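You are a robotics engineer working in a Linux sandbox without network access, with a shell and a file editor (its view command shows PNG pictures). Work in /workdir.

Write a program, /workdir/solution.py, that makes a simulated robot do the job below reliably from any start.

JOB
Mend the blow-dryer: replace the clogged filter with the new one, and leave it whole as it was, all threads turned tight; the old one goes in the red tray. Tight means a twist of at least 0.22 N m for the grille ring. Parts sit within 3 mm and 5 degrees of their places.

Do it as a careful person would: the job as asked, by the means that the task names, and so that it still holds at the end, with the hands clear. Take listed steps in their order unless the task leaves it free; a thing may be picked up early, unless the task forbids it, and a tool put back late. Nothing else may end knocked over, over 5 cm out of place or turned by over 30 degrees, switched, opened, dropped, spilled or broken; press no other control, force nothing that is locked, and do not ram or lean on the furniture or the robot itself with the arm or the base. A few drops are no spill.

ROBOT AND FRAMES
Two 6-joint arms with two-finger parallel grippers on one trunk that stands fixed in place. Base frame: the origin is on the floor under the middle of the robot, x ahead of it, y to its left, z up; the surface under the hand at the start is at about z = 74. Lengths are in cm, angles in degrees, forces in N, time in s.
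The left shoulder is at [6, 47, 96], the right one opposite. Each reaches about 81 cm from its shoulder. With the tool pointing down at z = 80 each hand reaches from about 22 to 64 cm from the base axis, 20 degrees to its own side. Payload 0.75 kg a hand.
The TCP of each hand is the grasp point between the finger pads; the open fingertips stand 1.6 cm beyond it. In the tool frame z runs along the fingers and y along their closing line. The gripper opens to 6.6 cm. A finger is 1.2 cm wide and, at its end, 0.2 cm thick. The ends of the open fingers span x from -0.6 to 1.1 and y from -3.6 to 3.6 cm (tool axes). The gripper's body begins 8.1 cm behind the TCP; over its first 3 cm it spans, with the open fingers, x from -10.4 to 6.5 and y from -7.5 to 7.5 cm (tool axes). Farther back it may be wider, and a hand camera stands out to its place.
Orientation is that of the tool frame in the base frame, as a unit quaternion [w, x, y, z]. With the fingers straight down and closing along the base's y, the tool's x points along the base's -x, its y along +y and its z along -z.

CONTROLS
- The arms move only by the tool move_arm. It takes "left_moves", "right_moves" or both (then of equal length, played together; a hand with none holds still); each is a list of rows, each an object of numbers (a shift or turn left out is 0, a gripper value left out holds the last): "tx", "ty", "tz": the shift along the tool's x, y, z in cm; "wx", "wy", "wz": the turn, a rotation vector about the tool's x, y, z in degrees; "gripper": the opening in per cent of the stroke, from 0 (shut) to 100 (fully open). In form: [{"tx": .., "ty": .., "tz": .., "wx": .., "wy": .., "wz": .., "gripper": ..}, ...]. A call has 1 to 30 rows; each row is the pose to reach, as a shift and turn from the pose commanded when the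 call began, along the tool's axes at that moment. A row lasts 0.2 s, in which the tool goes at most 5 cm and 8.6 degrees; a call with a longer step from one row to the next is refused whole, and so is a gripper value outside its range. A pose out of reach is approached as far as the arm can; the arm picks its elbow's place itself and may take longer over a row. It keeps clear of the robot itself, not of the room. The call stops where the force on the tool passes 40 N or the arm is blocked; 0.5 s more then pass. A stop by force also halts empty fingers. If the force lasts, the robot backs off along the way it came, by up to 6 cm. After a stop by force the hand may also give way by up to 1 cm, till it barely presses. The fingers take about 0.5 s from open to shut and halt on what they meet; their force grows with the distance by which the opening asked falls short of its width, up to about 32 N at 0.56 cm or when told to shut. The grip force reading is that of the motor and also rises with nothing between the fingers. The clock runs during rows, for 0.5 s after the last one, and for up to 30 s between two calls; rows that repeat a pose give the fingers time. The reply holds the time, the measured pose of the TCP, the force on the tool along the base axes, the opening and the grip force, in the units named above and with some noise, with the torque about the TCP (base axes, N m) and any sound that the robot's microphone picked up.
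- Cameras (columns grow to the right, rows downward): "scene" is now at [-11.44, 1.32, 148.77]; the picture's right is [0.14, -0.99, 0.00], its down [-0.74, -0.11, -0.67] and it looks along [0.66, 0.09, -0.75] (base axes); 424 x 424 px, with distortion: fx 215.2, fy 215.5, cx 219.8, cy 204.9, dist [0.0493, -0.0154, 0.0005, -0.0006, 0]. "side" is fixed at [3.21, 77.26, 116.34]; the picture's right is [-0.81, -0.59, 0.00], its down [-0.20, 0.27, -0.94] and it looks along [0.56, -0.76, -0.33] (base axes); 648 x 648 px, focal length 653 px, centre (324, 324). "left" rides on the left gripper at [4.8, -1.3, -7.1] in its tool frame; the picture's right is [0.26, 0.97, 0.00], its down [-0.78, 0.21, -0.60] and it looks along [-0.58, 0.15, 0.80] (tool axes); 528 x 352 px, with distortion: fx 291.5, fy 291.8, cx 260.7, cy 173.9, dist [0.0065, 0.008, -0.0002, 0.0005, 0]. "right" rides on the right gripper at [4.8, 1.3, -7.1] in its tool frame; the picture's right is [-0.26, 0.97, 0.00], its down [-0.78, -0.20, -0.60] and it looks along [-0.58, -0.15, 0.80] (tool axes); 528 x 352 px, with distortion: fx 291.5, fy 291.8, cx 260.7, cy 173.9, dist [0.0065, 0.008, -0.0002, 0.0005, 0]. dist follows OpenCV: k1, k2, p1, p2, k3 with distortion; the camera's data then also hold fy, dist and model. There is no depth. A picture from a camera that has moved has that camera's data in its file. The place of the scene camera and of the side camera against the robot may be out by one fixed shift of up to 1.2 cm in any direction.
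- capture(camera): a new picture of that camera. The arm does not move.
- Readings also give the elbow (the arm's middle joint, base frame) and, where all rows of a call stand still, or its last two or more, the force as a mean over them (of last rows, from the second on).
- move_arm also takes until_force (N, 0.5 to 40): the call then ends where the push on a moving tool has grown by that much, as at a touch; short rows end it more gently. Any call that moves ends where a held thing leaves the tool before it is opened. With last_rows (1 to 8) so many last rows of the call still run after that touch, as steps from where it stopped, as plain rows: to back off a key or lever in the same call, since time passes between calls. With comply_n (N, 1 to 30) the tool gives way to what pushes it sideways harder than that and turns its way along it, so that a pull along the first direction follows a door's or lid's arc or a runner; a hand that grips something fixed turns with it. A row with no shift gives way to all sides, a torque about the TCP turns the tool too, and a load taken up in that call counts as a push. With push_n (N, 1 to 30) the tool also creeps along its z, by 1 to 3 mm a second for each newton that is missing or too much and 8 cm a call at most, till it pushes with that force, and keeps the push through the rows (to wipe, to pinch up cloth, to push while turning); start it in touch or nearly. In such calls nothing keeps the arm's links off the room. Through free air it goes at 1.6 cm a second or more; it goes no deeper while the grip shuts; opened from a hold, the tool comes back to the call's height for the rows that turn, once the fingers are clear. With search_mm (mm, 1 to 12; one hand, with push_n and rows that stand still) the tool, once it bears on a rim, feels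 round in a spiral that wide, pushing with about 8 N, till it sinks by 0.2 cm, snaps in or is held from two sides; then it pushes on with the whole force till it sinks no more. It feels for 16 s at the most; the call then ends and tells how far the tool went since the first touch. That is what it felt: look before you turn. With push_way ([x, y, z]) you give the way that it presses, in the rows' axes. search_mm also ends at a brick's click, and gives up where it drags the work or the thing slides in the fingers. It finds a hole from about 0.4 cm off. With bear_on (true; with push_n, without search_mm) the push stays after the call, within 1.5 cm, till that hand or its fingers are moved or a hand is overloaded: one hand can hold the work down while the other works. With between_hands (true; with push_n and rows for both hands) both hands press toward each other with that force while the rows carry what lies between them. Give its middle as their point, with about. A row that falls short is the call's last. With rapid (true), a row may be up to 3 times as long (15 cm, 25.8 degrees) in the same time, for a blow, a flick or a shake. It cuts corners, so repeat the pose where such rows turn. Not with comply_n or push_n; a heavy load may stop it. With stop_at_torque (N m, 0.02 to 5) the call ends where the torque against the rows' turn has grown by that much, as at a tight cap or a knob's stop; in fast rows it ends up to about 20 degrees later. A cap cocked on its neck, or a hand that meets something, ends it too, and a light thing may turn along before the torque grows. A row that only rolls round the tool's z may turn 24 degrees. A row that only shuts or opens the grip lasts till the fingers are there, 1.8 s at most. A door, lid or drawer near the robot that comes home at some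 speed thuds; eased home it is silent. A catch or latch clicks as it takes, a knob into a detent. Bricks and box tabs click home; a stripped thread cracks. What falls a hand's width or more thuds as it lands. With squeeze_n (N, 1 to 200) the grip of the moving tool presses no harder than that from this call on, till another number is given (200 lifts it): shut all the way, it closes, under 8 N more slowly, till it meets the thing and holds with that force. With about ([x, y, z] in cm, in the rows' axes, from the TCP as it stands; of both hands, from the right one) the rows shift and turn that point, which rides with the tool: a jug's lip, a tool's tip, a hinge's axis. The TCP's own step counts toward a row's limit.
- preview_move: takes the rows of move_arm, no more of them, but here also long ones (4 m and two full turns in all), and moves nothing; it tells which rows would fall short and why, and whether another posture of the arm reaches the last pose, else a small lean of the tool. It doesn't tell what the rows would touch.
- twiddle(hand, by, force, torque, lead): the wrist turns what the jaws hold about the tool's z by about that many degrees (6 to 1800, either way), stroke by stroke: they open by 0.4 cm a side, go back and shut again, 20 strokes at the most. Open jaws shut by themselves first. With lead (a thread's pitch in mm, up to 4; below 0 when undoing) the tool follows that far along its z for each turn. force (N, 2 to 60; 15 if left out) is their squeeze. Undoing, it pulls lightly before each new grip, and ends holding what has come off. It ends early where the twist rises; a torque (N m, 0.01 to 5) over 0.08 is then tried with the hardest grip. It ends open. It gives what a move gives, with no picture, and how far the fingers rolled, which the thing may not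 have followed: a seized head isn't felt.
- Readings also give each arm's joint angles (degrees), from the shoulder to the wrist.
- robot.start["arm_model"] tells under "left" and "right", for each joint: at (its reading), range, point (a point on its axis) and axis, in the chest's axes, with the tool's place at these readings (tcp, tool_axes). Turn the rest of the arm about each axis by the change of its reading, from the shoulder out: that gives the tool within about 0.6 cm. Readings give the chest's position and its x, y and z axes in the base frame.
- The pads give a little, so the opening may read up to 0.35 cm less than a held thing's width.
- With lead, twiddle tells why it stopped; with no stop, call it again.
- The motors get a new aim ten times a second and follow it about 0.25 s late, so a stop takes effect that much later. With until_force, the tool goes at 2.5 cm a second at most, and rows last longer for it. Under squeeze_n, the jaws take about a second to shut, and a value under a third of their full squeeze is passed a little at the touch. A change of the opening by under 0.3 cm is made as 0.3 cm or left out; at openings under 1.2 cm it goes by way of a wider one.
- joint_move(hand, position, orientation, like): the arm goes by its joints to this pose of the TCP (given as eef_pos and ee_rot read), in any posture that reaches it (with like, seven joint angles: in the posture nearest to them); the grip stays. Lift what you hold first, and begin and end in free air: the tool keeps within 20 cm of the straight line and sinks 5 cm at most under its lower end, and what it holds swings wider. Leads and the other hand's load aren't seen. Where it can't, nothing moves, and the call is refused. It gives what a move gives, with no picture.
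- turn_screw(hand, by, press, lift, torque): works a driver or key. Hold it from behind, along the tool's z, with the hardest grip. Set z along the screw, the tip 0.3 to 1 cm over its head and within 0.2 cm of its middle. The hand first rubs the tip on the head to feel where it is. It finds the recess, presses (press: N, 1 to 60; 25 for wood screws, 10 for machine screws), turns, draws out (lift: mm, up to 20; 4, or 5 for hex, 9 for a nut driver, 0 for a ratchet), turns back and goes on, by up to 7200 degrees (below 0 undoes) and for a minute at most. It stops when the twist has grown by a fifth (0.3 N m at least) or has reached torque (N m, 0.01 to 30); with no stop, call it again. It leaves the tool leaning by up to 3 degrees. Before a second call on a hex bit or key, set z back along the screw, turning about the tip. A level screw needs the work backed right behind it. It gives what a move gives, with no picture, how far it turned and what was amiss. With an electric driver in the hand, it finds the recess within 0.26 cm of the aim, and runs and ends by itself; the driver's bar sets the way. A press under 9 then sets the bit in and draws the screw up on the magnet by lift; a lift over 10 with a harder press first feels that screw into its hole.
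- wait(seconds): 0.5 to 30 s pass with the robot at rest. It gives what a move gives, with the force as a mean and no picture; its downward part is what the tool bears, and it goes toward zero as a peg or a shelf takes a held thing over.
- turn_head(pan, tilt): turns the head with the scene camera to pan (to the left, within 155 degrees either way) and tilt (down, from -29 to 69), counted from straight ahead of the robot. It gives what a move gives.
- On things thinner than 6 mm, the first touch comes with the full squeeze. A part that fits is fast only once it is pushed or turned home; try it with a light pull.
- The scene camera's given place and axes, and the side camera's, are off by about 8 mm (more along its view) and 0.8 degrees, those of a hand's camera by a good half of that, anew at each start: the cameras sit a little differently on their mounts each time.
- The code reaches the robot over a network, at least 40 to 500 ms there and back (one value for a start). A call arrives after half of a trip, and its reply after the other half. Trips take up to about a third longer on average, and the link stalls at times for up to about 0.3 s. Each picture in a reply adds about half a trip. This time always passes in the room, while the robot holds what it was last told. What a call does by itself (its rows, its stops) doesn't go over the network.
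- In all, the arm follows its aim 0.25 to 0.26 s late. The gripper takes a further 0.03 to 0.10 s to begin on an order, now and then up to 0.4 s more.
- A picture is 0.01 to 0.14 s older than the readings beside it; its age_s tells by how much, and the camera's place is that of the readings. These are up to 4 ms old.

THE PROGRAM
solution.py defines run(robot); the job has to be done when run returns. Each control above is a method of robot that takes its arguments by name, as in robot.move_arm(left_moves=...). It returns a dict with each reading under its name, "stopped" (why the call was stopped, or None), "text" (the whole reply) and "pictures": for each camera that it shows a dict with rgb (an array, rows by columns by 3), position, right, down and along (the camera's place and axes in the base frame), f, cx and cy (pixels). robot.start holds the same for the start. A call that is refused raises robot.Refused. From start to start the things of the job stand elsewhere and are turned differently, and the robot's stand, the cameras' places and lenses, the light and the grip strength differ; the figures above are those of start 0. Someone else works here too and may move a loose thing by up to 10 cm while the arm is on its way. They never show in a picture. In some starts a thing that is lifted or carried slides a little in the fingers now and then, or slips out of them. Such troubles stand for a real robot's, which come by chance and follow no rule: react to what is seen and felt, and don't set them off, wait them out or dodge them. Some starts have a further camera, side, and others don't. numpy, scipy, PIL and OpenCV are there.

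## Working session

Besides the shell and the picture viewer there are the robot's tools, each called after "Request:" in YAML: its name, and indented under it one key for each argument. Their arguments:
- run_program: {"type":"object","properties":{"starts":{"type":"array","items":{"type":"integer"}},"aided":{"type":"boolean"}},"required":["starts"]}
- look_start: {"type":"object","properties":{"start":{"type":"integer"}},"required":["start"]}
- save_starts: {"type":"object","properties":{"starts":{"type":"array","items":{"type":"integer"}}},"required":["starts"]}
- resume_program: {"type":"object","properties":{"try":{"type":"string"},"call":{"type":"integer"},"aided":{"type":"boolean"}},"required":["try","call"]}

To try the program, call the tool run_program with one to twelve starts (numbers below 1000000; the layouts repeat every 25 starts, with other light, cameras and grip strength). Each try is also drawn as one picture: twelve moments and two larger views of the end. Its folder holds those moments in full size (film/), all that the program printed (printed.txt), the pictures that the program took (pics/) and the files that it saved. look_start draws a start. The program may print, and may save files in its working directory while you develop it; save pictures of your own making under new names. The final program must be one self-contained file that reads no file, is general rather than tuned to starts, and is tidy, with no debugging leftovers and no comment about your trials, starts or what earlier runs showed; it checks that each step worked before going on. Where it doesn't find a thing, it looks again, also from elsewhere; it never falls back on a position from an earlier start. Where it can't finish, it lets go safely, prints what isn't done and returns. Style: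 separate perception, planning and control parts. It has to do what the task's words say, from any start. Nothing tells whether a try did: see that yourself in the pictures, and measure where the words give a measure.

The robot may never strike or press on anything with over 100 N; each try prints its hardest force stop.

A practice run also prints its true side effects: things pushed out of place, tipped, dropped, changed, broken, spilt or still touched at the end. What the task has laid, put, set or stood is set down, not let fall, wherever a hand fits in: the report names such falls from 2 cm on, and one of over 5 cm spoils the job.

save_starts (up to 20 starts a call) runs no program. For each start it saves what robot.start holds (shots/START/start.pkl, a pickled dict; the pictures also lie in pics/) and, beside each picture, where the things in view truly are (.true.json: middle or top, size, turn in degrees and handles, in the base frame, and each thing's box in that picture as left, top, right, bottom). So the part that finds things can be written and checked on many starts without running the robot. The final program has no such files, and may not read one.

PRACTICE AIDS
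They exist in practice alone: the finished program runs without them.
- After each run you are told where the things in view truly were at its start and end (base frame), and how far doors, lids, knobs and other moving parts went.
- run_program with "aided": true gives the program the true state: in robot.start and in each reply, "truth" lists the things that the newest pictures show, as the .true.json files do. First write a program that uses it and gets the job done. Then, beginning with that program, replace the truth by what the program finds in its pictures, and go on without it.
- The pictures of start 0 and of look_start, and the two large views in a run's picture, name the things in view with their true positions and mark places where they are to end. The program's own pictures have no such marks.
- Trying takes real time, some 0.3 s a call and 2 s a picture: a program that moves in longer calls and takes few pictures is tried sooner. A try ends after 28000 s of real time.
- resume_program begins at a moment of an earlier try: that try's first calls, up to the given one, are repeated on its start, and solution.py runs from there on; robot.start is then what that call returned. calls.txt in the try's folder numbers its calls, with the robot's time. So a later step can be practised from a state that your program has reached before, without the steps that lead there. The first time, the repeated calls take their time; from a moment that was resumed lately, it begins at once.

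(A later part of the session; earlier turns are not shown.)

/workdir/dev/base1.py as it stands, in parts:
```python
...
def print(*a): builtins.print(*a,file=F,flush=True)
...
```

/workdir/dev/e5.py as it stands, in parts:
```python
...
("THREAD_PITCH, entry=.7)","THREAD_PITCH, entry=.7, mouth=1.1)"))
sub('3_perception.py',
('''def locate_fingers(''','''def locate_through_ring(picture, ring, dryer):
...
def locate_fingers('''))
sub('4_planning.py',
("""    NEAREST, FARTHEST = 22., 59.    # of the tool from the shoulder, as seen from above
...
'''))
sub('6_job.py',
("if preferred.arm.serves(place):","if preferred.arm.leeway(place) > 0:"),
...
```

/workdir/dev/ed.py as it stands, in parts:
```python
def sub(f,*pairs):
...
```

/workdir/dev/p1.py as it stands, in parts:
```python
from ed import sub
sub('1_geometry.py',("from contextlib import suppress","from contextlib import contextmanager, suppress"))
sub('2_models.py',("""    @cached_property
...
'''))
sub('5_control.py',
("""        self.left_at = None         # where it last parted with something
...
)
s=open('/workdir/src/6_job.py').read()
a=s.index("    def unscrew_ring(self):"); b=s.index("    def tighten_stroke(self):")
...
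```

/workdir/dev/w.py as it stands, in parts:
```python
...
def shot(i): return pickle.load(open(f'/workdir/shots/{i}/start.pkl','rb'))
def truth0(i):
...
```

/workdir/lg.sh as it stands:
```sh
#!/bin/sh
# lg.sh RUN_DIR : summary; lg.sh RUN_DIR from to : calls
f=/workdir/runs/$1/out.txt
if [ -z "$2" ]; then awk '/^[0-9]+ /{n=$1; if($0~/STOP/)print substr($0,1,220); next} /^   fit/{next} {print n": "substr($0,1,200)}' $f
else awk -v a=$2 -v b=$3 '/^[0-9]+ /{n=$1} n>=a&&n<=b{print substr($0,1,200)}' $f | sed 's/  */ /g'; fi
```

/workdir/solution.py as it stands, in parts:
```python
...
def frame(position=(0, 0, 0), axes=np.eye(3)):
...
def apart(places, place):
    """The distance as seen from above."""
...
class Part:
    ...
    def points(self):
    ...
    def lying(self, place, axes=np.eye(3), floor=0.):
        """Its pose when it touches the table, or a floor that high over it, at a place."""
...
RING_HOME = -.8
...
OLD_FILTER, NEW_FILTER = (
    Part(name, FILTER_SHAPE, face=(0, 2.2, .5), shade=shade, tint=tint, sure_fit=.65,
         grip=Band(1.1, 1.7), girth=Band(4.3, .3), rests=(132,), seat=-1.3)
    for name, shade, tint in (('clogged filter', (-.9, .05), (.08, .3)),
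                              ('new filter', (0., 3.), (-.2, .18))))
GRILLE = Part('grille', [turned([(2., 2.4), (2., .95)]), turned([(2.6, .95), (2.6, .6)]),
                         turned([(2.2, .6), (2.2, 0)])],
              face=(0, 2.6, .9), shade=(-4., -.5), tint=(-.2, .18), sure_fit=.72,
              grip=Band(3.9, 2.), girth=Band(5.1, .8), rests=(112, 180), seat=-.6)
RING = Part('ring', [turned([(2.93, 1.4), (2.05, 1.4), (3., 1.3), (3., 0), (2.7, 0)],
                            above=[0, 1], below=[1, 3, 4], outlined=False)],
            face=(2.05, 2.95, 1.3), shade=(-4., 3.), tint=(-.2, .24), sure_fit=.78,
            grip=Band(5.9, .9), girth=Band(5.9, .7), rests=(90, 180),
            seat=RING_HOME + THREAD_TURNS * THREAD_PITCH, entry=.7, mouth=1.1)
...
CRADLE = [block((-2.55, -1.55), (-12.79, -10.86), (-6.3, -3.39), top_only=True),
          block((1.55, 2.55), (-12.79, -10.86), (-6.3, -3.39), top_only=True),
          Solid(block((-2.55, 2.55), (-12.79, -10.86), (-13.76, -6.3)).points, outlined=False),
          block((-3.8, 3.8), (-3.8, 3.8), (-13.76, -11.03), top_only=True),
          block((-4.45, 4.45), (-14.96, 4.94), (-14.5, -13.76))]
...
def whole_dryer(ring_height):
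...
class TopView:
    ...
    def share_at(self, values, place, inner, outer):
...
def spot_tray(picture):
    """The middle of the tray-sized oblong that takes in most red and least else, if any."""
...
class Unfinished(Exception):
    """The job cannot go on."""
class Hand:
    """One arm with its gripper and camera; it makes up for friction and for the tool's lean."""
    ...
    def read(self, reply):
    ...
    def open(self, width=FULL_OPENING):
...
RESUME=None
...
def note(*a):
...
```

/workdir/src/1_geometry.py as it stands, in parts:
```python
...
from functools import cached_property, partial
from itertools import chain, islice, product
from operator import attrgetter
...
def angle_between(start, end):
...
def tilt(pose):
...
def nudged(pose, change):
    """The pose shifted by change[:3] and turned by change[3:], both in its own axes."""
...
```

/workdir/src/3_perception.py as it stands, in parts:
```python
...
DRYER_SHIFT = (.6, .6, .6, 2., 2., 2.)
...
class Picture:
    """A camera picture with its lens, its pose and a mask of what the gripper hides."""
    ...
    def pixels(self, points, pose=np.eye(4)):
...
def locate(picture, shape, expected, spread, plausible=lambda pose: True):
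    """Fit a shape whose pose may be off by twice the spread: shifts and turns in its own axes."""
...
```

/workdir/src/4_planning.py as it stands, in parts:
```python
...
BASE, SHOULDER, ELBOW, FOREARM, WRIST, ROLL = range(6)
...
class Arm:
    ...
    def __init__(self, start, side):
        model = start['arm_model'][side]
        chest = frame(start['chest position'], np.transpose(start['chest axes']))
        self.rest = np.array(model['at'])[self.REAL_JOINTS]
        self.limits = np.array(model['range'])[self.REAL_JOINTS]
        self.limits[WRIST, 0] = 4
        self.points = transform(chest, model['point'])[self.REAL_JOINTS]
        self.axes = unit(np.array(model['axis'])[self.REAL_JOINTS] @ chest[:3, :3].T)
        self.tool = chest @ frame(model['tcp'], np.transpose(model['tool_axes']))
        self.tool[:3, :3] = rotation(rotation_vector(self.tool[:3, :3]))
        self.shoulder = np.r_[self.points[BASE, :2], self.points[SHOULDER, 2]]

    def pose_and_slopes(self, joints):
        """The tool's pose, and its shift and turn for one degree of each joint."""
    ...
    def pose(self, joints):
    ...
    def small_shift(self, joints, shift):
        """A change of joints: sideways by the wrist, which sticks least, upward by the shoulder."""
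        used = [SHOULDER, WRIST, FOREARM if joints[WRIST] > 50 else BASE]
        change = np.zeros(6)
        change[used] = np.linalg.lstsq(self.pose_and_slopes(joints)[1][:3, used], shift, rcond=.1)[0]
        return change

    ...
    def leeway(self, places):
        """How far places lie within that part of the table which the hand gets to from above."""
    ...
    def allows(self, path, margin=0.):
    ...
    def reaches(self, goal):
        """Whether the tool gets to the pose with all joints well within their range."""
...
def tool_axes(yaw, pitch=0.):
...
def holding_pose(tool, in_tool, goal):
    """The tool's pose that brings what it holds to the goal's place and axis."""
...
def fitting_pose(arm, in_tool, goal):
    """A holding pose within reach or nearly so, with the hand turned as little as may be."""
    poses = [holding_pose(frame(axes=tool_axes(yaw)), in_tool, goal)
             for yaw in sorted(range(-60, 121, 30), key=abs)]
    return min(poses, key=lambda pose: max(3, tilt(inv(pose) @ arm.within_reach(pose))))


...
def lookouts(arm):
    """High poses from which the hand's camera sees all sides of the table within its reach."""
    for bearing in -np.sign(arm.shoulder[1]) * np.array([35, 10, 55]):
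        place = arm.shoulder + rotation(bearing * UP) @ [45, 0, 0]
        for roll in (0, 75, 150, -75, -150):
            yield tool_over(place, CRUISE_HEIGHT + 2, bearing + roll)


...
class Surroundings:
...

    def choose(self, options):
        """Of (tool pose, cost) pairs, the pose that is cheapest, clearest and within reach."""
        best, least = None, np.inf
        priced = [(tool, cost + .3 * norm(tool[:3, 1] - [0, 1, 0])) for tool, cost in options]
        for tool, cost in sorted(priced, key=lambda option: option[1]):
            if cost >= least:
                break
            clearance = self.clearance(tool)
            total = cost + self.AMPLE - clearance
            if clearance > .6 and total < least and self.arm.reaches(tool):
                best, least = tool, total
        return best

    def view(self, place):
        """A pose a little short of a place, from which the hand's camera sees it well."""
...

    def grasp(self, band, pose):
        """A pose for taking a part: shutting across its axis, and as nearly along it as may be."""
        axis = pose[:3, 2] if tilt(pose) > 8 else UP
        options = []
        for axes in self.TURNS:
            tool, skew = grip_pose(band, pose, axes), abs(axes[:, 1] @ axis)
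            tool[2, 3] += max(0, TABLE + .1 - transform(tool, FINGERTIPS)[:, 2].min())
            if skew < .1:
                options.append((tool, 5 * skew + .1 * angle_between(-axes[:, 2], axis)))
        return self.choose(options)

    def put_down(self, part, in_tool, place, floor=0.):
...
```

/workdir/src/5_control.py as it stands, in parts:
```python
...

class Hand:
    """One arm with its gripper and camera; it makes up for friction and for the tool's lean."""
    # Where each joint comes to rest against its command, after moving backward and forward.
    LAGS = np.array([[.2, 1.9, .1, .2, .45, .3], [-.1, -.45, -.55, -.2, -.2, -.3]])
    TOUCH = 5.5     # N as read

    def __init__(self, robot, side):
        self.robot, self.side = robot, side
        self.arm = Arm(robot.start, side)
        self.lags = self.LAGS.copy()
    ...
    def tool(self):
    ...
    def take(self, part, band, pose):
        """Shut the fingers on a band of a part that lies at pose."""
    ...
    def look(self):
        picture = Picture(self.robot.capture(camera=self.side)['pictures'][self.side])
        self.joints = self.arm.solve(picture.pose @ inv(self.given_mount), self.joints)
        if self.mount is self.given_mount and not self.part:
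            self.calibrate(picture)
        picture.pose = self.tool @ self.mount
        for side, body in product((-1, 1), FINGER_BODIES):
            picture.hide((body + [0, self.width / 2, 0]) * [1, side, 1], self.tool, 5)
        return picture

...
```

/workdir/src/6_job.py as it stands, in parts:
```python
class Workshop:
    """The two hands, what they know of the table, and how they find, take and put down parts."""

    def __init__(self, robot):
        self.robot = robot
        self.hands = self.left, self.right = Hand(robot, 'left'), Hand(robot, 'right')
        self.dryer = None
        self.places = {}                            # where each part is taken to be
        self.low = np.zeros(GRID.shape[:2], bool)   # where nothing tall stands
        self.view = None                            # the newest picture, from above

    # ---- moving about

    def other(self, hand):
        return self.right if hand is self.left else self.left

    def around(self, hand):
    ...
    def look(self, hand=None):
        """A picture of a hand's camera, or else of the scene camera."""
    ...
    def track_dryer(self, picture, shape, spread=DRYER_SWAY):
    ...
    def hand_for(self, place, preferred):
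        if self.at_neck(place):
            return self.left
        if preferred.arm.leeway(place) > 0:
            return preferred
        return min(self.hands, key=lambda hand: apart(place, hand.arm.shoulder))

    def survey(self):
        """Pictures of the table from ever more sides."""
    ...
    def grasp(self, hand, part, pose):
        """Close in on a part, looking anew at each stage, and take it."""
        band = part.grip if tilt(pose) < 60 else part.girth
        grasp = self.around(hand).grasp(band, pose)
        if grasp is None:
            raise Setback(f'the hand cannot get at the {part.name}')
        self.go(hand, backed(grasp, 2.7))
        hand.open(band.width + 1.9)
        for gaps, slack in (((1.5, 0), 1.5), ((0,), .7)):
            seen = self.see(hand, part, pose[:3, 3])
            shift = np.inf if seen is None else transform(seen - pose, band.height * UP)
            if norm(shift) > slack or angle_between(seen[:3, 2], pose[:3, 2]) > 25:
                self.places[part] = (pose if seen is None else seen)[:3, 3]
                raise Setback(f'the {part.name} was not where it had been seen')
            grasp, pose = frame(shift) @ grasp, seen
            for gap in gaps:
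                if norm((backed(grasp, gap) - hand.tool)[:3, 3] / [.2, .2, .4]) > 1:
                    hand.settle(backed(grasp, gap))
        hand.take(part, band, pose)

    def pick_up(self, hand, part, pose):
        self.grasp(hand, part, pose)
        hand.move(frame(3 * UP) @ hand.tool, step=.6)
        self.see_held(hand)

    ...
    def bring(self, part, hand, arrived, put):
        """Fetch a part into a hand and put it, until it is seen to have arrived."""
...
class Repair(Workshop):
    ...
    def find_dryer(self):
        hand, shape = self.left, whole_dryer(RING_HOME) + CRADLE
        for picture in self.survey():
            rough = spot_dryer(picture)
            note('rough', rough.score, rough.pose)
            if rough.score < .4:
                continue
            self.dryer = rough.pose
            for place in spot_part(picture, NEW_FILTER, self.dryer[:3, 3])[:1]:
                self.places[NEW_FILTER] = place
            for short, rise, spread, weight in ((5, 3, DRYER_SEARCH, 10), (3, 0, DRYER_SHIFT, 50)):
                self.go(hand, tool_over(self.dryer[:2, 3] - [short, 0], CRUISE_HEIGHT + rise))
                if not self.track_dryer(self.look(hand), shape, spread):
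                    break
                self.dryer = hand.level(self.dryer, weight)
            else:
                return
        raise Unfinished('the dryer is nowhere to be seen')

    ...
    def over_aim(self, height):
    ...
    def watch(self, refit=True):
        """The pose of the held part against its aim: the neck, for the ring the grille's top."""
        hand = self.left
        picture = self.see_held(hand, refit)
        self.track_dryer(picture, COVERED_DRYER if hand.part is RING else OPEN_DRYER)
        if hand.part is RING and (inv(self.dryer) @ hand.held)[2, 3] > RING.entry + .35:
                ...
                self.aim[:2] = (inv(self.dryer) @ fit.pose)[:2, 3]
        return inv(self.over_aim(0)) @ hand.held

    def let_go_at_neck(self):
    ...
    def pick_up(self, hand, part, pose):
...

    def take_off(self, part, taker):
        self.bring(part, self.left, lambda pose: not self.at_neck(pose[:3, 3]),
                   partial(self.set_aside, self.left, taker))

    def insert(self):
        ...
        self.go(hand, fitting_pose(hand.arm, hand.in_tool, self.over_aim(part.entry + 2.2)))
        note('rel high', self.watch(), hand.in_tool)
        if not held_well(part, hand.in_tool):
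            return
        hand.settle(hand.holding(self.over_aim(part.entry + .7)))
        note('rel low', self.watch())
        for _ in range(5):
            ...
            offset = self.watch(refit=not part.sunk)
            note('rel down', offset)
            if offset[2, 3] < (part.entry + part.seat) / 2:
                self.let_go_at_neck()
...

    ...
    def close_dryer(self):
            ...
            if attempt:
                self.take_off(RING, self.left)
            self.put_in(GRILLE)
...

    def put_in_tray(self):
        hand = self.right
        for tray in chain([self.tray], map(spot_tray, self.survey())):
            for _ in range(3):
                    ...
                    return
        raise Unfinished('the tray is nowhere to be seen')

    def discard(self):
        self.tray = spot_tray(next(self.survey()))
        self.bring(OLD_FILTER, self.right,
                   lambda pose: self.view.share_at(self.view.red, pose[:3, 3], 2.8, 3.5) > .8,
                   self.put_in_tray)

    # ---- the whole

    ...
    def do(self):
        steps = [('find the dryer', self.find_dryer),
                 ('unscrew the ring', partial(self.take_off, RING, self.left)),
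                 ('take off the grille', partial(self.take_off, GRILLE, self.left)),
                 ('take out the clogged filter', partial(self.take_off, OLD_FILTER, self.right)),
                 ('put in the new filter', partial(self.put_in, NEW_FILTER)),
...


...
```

```bash
cd /workdir && ./lg.sh 022_start136 | grep -n -E "SETB|STEP"; ./lg.sh 022_start136 58 90 | cut -c1-170; echo; ./lg.sh 022_start150 146 160 | cut -c1-170
```

```text
3:: STEP find the dryer
7:8: STEP unscrew the ring
11:65: STEP take off the grille
12:77: SETBACK the fingers missed the grille
13:101: STEP take out the clogged filter
14:126: STEP put in the new filter
20:154: STEP fit the grille and tighten the ring
22:159: SETBACK the grille was not where it had been seen
41:260: STEP put the clogged filter in the tray
58 134 hover>go 20 [35.39 27.26 80.24] q6 35.5 w 5.87 Fz 2.4 Tz 0.0 gr[35.0, 27.1, 78.9]y-33t1 
 fit 9 pic 59 best_fit 1 0.87 [34.92 27.28 78.19] tilt[0.5 0.1] d [ 0.01 -0.01 0.01]
60 137 set_aside>set_down 4 [35.3 27.22 77. ] q6 35.0 w 5.87 Fz 1.5 Tz -0.02 gr[34.9, 27.0, 75.6]y-34t0 
61 138 feel_down>trim 1 [35.16 27.26 76.45] q6 35.0 w 5.87 Fz 1.3 Tz -0.02 gr[34.8, 27.1, 75.1]y-34t1 
62 140 feel_down>trim 1 [35.22 27.21 76.08] q6 35.0 w 5.87 Fz 8.0 Tz -0.07 gr[34.8, 27.1, 74.7]y-34t0 
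63 141 set_down>release 3 [35.22 27.21 76.08] q6 35.0 w 6.6 Fz -1.3 Tz -0.03 gr[34.9, 27.0, 74.7]y-34t0 
64 143 set_down>back_off 6 [35.44 27.11 82.31] q6 35.0 w 6.6 Fz -2.8 Tz -0.02 
65 145 find>go 5 [31.78 27.24 84.29] q6 39.2 w 6.6 Fz -0.6 Tz -0.02 
 fit 10 pic 66 best_fit 1 0.84 [34.62 27.12 74.16] tilt[0.1 1.1] d [-0.13 -0.13 0.16]
 fit 11 pic 66 best_fit 1 0.85 [34.61 27.12 74.17] tilt[0.1 1.2] d [-0.14 -0.13 0.17]
STEP take off the grille
67 150 find>go 14 [52.33 14.99 95.15] q6 34.6 w 6.6 Fz -2.7 Tz -0.03 bl[52.3, 14.8, 89.4]y-87t4 
 fit 12 pic 68 best_fit 3 0.86 [52.38 14.9 88.01] tilt[ 1.5 -2.6] d [-0.07 -0.08 -0.06]
 fit 13 pic 68 track_dryer 4 0.87 [52.36 14.83 88.6 ] tilt[ 1.2 -3.7] d [-0.07 -0.15 -0.06]
69 153 grasp>go 1 [52.46 14.91 92.71] q6 34.5 w 6.6 Fz -0.5 Tz -0.02 bl[52.3, 14.8, 89.4]y-87t4 cl[52.4, 14.9, 88.7]y-89t4 
70 154 grasp>open 1 [52.53 14.9 92.52] q6 34.7 w 5.8 Fz -2.2 Tz 0.02 bl[52.3, 14.8, 89.4]y-87t4 cl[52.4, 14.9, 88.7]y-89t4 
 fit 14 pic 71 best_fit 3 0.78 [52.41 14.93 88.03] tilt[ 0.9 -2.5] d [0.02 0.08 0.03]
 fit 15 pic 71 track_dryer 4 0.88 [52.4 14.87 88.64] tilt[ 0.9 -3.6] d [0.04 0.04 0.04]
72 156 grasp>settle 2 [52.54 14.95 90.26] q6 34.7 w 5.8 Fz -0.2 Tz 0.03 bl[52.3, 14.8, 89.4]y-87t4 cl[52.4, 14.9, 88.7]y-89t4 
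73 158 settle>trim 1 [52.52 14.95 90.57] q6 34.7 w 5.8 Fz -2.2 Tz 0.01 bl[52.3, 14.8, 89.4]y-87t4 cl[52.4, 14.9, 88.7]y-89t4 
74 159 settle>trim 1 [52.65 14.87 91.4 ] q6 34.7 w 5.8 Fz 0.5 Tz 0.03 bl[52.3, 14.8, 89.4]y-87t4 cl[52.4, 14.9, 88.7]y-89t4 
 fit 16 pic 75 best_fit 3 0.77 [52.41 14.94 88.03] tilt[ 0.7 -2.1] d [-0.03 0.05 -0.01]
 fit 17 pic 75 track_dryer 4 0.85 [52.4 14.89 88.66] tilt[ 0.9 -3.7] d [-0. 0.02 0.02]
76 162 grasp>take 1 [52.67 14.89 91.78] q6 34.6 w 3.88 Fz -1.6 Tz 0.0 bl[52.3, 14.8, 89.7]y-87t4 cl[52.4, 14.8, 88.7]y-89t4 
77 164 take>release 3 [52.67 14.89 91.78] q6 34.6 w 5.29 Fz 0.3 Tz -0.02 bl[52.4, 14.7, 89.4]y-87t4 cl[52.4, 14.8, 88.7]y-89t4 
SETBACK the fingers missed the grille
78 166 attempt>back_off 5 [52.59 14.95 95.23] q6 34.6 w 5.29 Fz -1.5 Tz 0.0 bl[52.4, 14.7, 89.4]y-87t4 
79 167 find>open 1 [52.6 15.03 95.21] q6 34.6 w 6.58 Fz 3.7 Tz 0.01 bl[52.4, 14.7, 89.4]y-87t4 
 fit 18 pic 80 best_fit 3 0.86 [52.41 14.83 88.03] tilt[ 2. -2.6] d [-0.03 -0.07 -0.03]
 fit 19 pic 80 track_dryer 4 0.87 [52.37 14.73 88.59] tilt[ 1.8 -3.7] d [-0.03 -0.16 -0.06]
81 170 grasp>go 1 [52.66 14.82 93.42] q6 34.7 w 6.58 Fz 0.1 Tz 0.0 bl[52.4, 14.7, 89.4]y-87t4 cl[52.4, 14.8, 88.7]y-89t4 
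82 171 grasp>open 1 [52.59 14.86 93.45] q6 34.7 w 5.78 Fz -2.7 Tz -0.03 bl[52.4, 14.7, 89.4]y-87t4 cl[52.4, 14.8, 88.7]y-89t4 
 fit 20 pic 83 best_fit 3 0.84 [52.44 14.86 88.03] tilt[ 2. -2.7] d [0.04 0.11 0.03]
 fit 21 pic 83 track_dryer 4 0.87 [52.41 14.76 88.61] tilt[ 1.7 -3.7] d [0.04 0.04 0.02]
84 173 grasp>settle 1 [52.66 14.8 92.32] q6 34.7 w 5.78 Fz 2.1 Tz -0.03 bl[52.4, 14.7, 89.4]y-87t4 cl[52.4, 14.8, 88.7]y-89t4 
85 174 settle>trim 1 [52.65 14.79 92.38] q6 34.7 w 5.78 Fz 1.3 Tz 0.02 bl[52.4, 14.7, 89.4]y-87t4 cl[52.4, 14.8, 88.7]y-89t4 
86 176 grasp>settle 2 [52.65 14.77 90.94] q6 34.8 w 5.78 Fz 0.4 Tz 0.0 bl[52.4, 14.7, 89.4]y-87t4 cl[52.4, 14.8, 88.7]y-89t4 
 fit 22 pic 87 best_fit 3 0.79 [52.44 14.85 88.02] tilt[ 1.4 -2.2] d [-0. 0.07 0.01]
 fit 23 pic 87 track_dryer 4 0.83 [52.41 14.78 88.64] tilt[ 1.4 -3.6] d [0.01 0.02 0.03]
88 178 grasp>take 1 [52.62 14.77 90.8 ] q6 34.9 w 3.89 Fz 8.9 Tz -0.04 bl[52.3, 14.7, 89.4]y-87t4 cl[52.4, 14.8, 88.7]y-89t4 
89 181 pick_up>pick_up 7 [52.53 14.79 93.46] q6 34.9 w 3.89 Fz -1.9 Tz -0.01 bl[52.2, 14.7, 92.0]y-87t4 cl[52.4, 14.8, 88.7]y-89t4 
 fit 24 pic 90 best_fit 3 0.81 [52.29 14.81 90.67] tilt[ 0.4 -1.4] d [-0.05 0.03 -0. ]

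147 248 grasp>settle 2 [33.68 41.35 78.53] q6 16.0 w 5.8 Fz 1.6 Tz -0.02 bl[33.4, 41.4, 75.2]y-79t0 
148 249 settle>trim 1 [33.76 41.33 78.44] q6 16.0 w 5.8 Fz 1.8 Tz -0.01 bl[33.4, 41.4, 75.2]y-79t0 
149 250 grasp>settle 2 [33.86 41.21 77.07] q6 17.0 w 5.8 Fz 1.8 Tz 0.02 bl[33.4, 41.4, 75.2]y-79t0 
 fit 47 pic 150 best_fit 3 0.78 [33.38 41.16 73.86] tilt[-2. 1.8] d [-0.12 -0.09 -0.14]
 fit 48 pic 150 best_fit 3 0.79 [33.38 41.16 73.86] tilt[-2. 2.] d [-0.12 -0.09 -0.14]
151 252 grasp>take 1 [33.82 41.2 77. ] q6 16.7 w 3.8 Fz -0.3 Tz -0.05 bl[33.4, 41.3, 75.2]y-79t0 
152 255 pick_up>pick_up 7 [34.03 41.08 80.31] q6 15.2 w 3.8 Fz -4.6 Tz -0.04 bl[33.6, 41.2, 78.5]y-80t1 
 fit 49 pic 153 best_fit 3 0.76 [33.66 41.01 77.18] tilt[-1.8 1.9] d [ 0.01 -0.03 -0.01]
154 259 insert>go 15 [48.51 20.05 93.53] q6 34.5 w 3.76 Fz 0.0 Tz 0.01 ne[48.4, 20.0, 88.7]y-77t1 bl[48.1, 20.2, 90.8]y-77t3 
 fit 50 pic 155 best_fit 3 0.78 [48.09 20.16 89.51] tilt[ 1.2 -0.2] d [-0.04 0.04 -0.88]
 fit 51 pic 155 track_dryer 4 0.81 [48.37 19.99 88.73] tilt[-0.7 1.7] d [0.08 0.01 0.03]
rel high [-0.3 0.16 0.77] tilt[ 1.8 -1.9] [0.49 0.01 4.03] tilt[1. 0.5]
157 265 hover>go 15 [34.19 41.09 82.76] q6 17.1 w 3.76 Fz 2.7 Tz 0.07 bl[33.7, 41.2, 80.0]y-76t3 
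 fit 52 pic 158 best_fit 3 0.83 [33.78 41.15 78.68] tilt[ 0.3 -0.8] d [ 0.01 0.01 -0.01]
159 267 set_aside>set_down 4 [34.09 41.19 79.32] q6 17.5 w 3.76 Fz 2.7 Tz 0.01 bl[33.6, 41.4, 76.6]y-76t3 
160 268 feel_down>trim 1 [33.85 41.33 78.9 ] q6 17.5 w 3.76 Fz 1.3 Tz -0.04 bl[33.3, 41.5, 76.2]y-76t3 
```

```bash
cd /workdir/dev && cat > e6.py <<'E'
from ed import sub
sub('4_planning.py',
('''    poses = [holding_pose(frame(axes=tool_axes(yaw)), in_tool, goal)
             for yaw in sorted(range(-60, 121, 30), key=abs)]
''','''    poses = [holding_pose(frame(axes=tool_axes(arm.side * yaw)), in_tool, goal)
             for yaw in sorted(range(-60, 121, 30), key=abs)]
'''),
('''self.points[SHOULDER, 2]]
''','''self.points[SHOULDER, 2]]
        self.side = np.sign(self.shoulder[1])
'''),
("-np.sign(arm.shoulder[1]) * np.array","-arm.side * np.array"))
sub('6_job.py',
('''        self.hands = self.left, self.right = Hand(robot, 'left'), Hand(robot, 'right')
        self.dryer = None
''','''        self.hands = Hand(robot, 'left'), Hand(robot, 'right')
        self.dryer = None                           # the dryer's pose
        self.fitter = None                          # the hand that works on the dryer
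'''),
('''        return self.right if hand is self.left else self.left
''','''        return next(each for each in self.hands if each is not hand)

    def nearest_hand(self, place):
        return min(self.hands, key=lambda hand: apart(place, hand.arm.shoulder))
'''),
('''        if preferred.arm.leeway(place) > 0:
            return preferred
        return min(self.hands, key=lambda hand: apart(place, hand.arm.shoulder))
''','''        return preferred if preferred.arm.leeway(place) > 0 else self.nearest_hand(place)
'''),
('''        hand, shape = self.left, whole_dryer(RING_HOME) + CRADLE
''','''        """Spot the dryer from afar, then fit its shape from above with the nearer hand's camera."""
        shape = whole_dryer(RING_HOME) + CRADLE
'''),
('''            self.dryer = rough.pose
''','''            self.dryer = rough.pose
            hand = self.fitter = self.nearest_hand(self.dryer[:3, 3])
'''),
('''        return inv(self.over_aim(0)) @ hand.held
''','''        note('rel', inv(self.over_aim(0)) @ hand.held, 'aim', self.aim, hand.in_tool)
        return inv(self.over_aim(0)) @ hand.held
'''),
("note('rel high', self.watch(), hand.in_tool)","self.watch()"),
("note('rel low', self.watch())","self.watch()"),
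("            note('rel down', offset)\n",""),
('''    def take_off(self, part, taker):
''','''    def take_off(self, part):
        """Take a part off the dryer and leave it where the hand that needs it next can fetch it."""
        taker = self.nearest_hand(self.tray) if part is OLD_FILTER else self.left
'''),
("self.take_off(RING, self.left)","self.take_off(RING)"),
('''    def put_in_tray(self):
        hand = self.right
''','''    # ---- the tray

    def find_tray(self):
        for tray in map(spot_tray, self.survey()):
            if tray is not None:
                self.tray = tray
                return
        raise Unfinished('the tray is nowhere to be seen')

    def put_in_tray(self, hand):
        """Put down what the hand holds once its own camera shows the tray's middle under it."""
'''),
('''                    return
        raise Unfinished('the tray is nowhere to be seen')

    def discard(self):
        self.tray = spot_tray(next(self.survey()))
        self.bring(OLD_FILTER, self.right,
                   lambda pose: self.view.share_at(self.view.red, pose[:3, 3], 2.8, 3.5) > .8,
                   self.put_in_tray)
''','''                    return
        raise Unfinished('the hand does not find its way over the tray')

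    def in_tray(self, pose):
        return self.view.share_at(self.view.red, pose[:3, 3], 2.8, 3.5) > .8

    def discard(self):
        self.find_tray()
        hand = self.nearest_hand(self.tray)
        self.bring(OLD_FILTER, hand, self.in_tray, partial(self.put_in_tray, hand))
'''),
('''        steps = [('find the dryer', self.find_dryer),
''','''        steps = [('find the tray', self.find_tray),
                 ('find the dryer', self.find_dryer),
'''),
("partial(self.take_off, RING, self.left)","partial(self.take_off, RING)"),
("partial(self.take_off, GRILLE, self.left)","partial(self.take_off, GRILLE)"),
("partial(self.take_off, OLD_FILTER, self.right)","partial(self.take_off, OLD_FILTER)"),
)
f='/workdir/src/6_job.py'; s=open(f).read(); open(f,'w').write(s.replace('self.left','self.fitter'))
E
python e6.py; cd /workdir; grep -n "self.right\|fitter_at" src/6_job.py
cat > mk.sh <<'E'
#!/bin/sh
cd /workdir; if [ "$1" = final ]; then cat src/[1-8]_*.py | grep -v '^ *note(' | sed -e :a -e '/^\n*$/{$d;N;ba' -e '}' > solution.py; else cat src/[1-9]_*.py > solution.py; [ -n "$2" ] && sed -i "s/^RESUME=None/RESUME=('$1',$2)/" solution.py; fi; python -m py_compile solution.py; wc -l solution.py
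E
./mk.sh final; awk 'length>100{print FNR": "$0}' solution.py; python -m pyflakes solution.py; python -m pycodestyle --max-line-length=100 solution.py 2>&1 | head
```

```text
1572 solution.py
384:             return ((picture.pixels(points, nudged(expected, trial)) - found) * normals)[clear].sum(1)
427:     return part.shade[0] < bright < part.shade[1] and green < -.1 and part.tint[0] < red < part.tint[1]
448:     fits = (locate(picture, part.shape, part.lying(place, axes), (.8, .8, .6, turn, turn, .1), can_rest)
669:         change[used] = np.linalg.lstsq(self.pose_and_slopes(joints)[1][:3, used], shift, rcond=.1)[0]
772:     return [frame([x, y, max(z, least)], pose[:3, :3]) for (x, y, z), pose, least in corners] + [goal]
925:         """The tool's pose that brings the held part to a place, as well in line as the reach allows."""
1148:         picture = hand.look() if hand else Picture(self.robot.capture(camera='scene')['pictures']['scene'])
1374:         """Take the ring on the dryer in line with its thread, with the wrist rolled about that far."""
1448:         """Screw the ring on; tells whether it ran down its whole thread and sits tight and straight."""
1453:                     whole = self.track_dryer(self.look(self.fitter), whole_dryer(RING_HOME), DRYER_SHIFT)
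1462:         elif angle_between(pose[:3, 2], self.dryer[:3, 2]) < 12 and (inv(self.dryer) @ pose)[2, 3] < .6:
python3.13: No module named pycodestyle
python3.13: No module named pyflakes
```

```bash
cd /workdir/dev && cat > e7.py <<'E'
from ed import sub
sub('3_perception.py',
('''            return ((picture.pixels(points, nudged(expected, trial)) - found) * normals)[clear].sum(1)
''','''            offsets = picture.pixels(points, nudged(expected, trial)) - found
            return (offsets * normals)[clear].sum(1)
'''),
('''    return part.shade[0] < bright < part.shade[1] and green < -.1 and part.tint[0] < red < part.tint[1]
''','''    return (part.shade[0] < bright < part.shade[1] and green < -.1
            and part.tint[0] < red < part.tint[1])
'''),
('''    fits = (locate(picture, part.shape, part.lying(place, axes), (.8, .8, .6, turn, turn, .1), can_rest)
            for axes, turn in turns)
''','''    fits = (locate(picture, part.shape, part.lying(place, axes), (.8, .8, .6, turn, turn, .1),
                   can_rest) for axes, turn in turns)
'''))
sub('4_planning.py',
('''        change = np.zeros(6)
        change[used] = np.linalg.lstsq(self.pose_and_slopes(joints)[1][:3, used], shift, rcond=.1)[0]
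''','''        change, (_, slopes) = np.zeros(6), self.pose_and_slopes(joints)
        change[used] = np.linalg.lstsq(slopes[:3, used], shift, rcond=.1)[0]
'''),
('''    return [frame([x, y, max(z, least)], pose[:3, :3]) for (x, y, z), pose, least in corners] + [goal]
''','''    way = [frame([x, y, max(z, least)], pose[:3, :3]) for (x, y, z), pose, least in corners]
    return way + [goal]
'''),
('''    def choose(self, options):
        """Of (tool pose, cost) pairs, the pose that is cheapest, clearest and within reach."""
        best, least = None, np.inf
        priced = [(tool, cost + .3 * norm(tool[:3, 1] - [0, 1, 0])) for tool, cost in options]
''','''    def choose(self, options, yaw=0.):
        """Of (tool pose, cost) pairs, the cheapest and clearest within reach, best at that yaw."""
        best, least, closing = None, np.inf, tool_axes(yaw)[:, 1]
        priced = [(tool, cost + .3 * norm(tool[:3, 1] - closing)) for tool, cost in options]
'''),
('''    def grasp(self, band, pose):
''','''    def grasp(self, band, pose, yaw):
'''),
('''        return self.choose(options)
''','''        return self.choose(options, yaw)
'''))
sub('5_control.py',
('''"""The tool's pose that brings the held part to a place, as well in line as the reach allows."""''',
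 '''"""The tool's pose that brings the held part to a goal, in line as far as it reaches."""'''))
sub('6_job.py',
('''        picture = hand.look() if hand else Picture(self.robot.capture(camera='scene')['pictures']['scene'])
''','''        picture = hand.look() if hand else capture(self.robot, 'scene')
'''),
('''"""Take the ring on the dryer in line with its thread, with the wrist rolled about that far."""''',
 '''"""Take the ring in line with its thread, with the wrist rolled about that far."""'''),
('''        """Screw the ring on; tells whether it ran down its whole thread and sits tight and straight."""
''','''        """Screw the ring on; tells whether it ran down its whole thread and is tight and home."""
'''),
('''                    whole = self.track_dryer(self.look(self.fitter), whole_dryer(RING_HOME), DRYER_SHIFT)
''','''                    picture = self.look(self.fitter)
                    whole = self.track_dryer(picture, whole_dryer(RING_HOME), DRYER_SHIFT)
'''),
('''    def pick_up(self, hand, part, pose):
        if part is not RING''','''    def pick_up(self, hand, part, pose):
        """Take a part and lift it; a ring that may have caught the thread is unscrewed first."""
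        offset = inv(self.dryer) @ pose
        if part is not RING'''),
('''elif angle_between(pose[:3, 2], self.dryer[:3, 2]) < 12 and (inv(self.dryer) @ pose)[2, 3] < .6:''',
 '''elif tilt(offset) < 12 and offset[2, 3] < .6:'''),
('''    """The two hands, what they know of the table, and how they find, take and put down parts."""
''','''    """The two hands, what they know of the table, and how they find, take and put down parts."""
    GRASP_YAWS = (0, 0, 0, 60, -60, 90)     # a grasp that keeps failing is made from other sides
'''),
('''        self.view = None                            # the newest picture, from above
''','''        self.view = None                            # the newest picture, from above
        self.yaws = cycle(self.GRASP_YAWS)
'''),
("self.around(hand).grasp(band, pose)","self.around(hand).grasp(band, pose, next(self.yaws))"),
('''        hand.take(part, band, pose)
''','''        hand.take(part, band, pose)
        self.yaws = cycle(self.GRASP_YAWS)
'''))
sub('5_control.py',
('''class Hand:
''','''def capture(robot, camera):
    return Picture(robot.capture(camera=camera)['pictures'][camera])


class Hand:
'''),
("Picture(self.robot.capture(camera=self.side)['pictures'][self.side])","capture(self.robot, self.side)"))
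sub('1_geometry.py',("import chain, islice","import chain, cycle, islice"))
E
python e7.py; cd /workdir; ./mk.sh final; awk 'length>100{print FNR": "$0}' solution.py; ./mk.sh; cd dev; python - <<'E'
from w import *
import os
for i in sorted(map(int,os.listdir('/workdir/shots'))):
    st=shot(i); t=truth0(i); p=spot_tray(Picture(st['pictures']['scene'])); tt=[v for k,v in t.items() if 'tray' in k]
    print(i,p,tt and tt[0].get('centre'),end=' | ')
E
```

```text
1585 solution.py
1646 solution.py
0 [51.35 -9.45] [50.1, -8.0, 75.3] | 1 [ 51.5  -19.59] [50.1, -18.0, 75.3] | 2 [ 50.12 -16.7 ] [50.1, -18.0, 75.3] | 3 [ 49.88 -17.  ] [50.1, -18.0, 75.3] | 4 [ 49.12 -12.38] [50.1, -13.0, 75.3] | 5 [ 51.12 -16.88] [50.1, -18.0, 75.3] | 6 [ 56.22 -12.78] [55.1, -13.0, 75.3] | 7 [ 51.5 -14.5] [50.1, -13.0, 75.3] | 8 [ 52.62 -11.35] [50.1, -13.0, 75.3] | 9 [ 57.   -14.12] [55.1, -13.0, 75.3] | 10 [ 50.62 -17.  ] [50.1, -18.0, 75.3] | 11 [ 53.88 -12.75] [55.1, -13.0, 75.3] | 12 [ 49.5  -16.88] [50.1, -18.0, 75.3] | 13 [50.25 -6.88] [50.1, -8.0, 75.3] | 14 [ 50.07 -17.36] [50.1, -18.0, 75.3] | 15 [ 48.  -11.3] [50.1, -13.0, 75.3] | 16 [ 49.   -15.88] [50.1, -18.0, 75.3] | 17 [ 49.25 -13.62] [50.1, -13.0, 75.3] | 18 [ 49.19 -17.61] [50.1, -18.0, 75.3] | 19 [ 54.62 -12.5 ] [55.1, -13.0, 75.3] | 20 [ 48.93 -11.89] [50.1, -13.0, 75.3] | 21 [50.5  -7.57] [50.1, -8.0, 75.3] | 22 [ 49.12 -12.12] [50.1, -13.0, 75.3] | 23 [ 49.88 -18.25] [50.1, -18.0, 75.3] | 24 [ 51.   -12.62] [50.1, -13.0, 75.3] | 
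```

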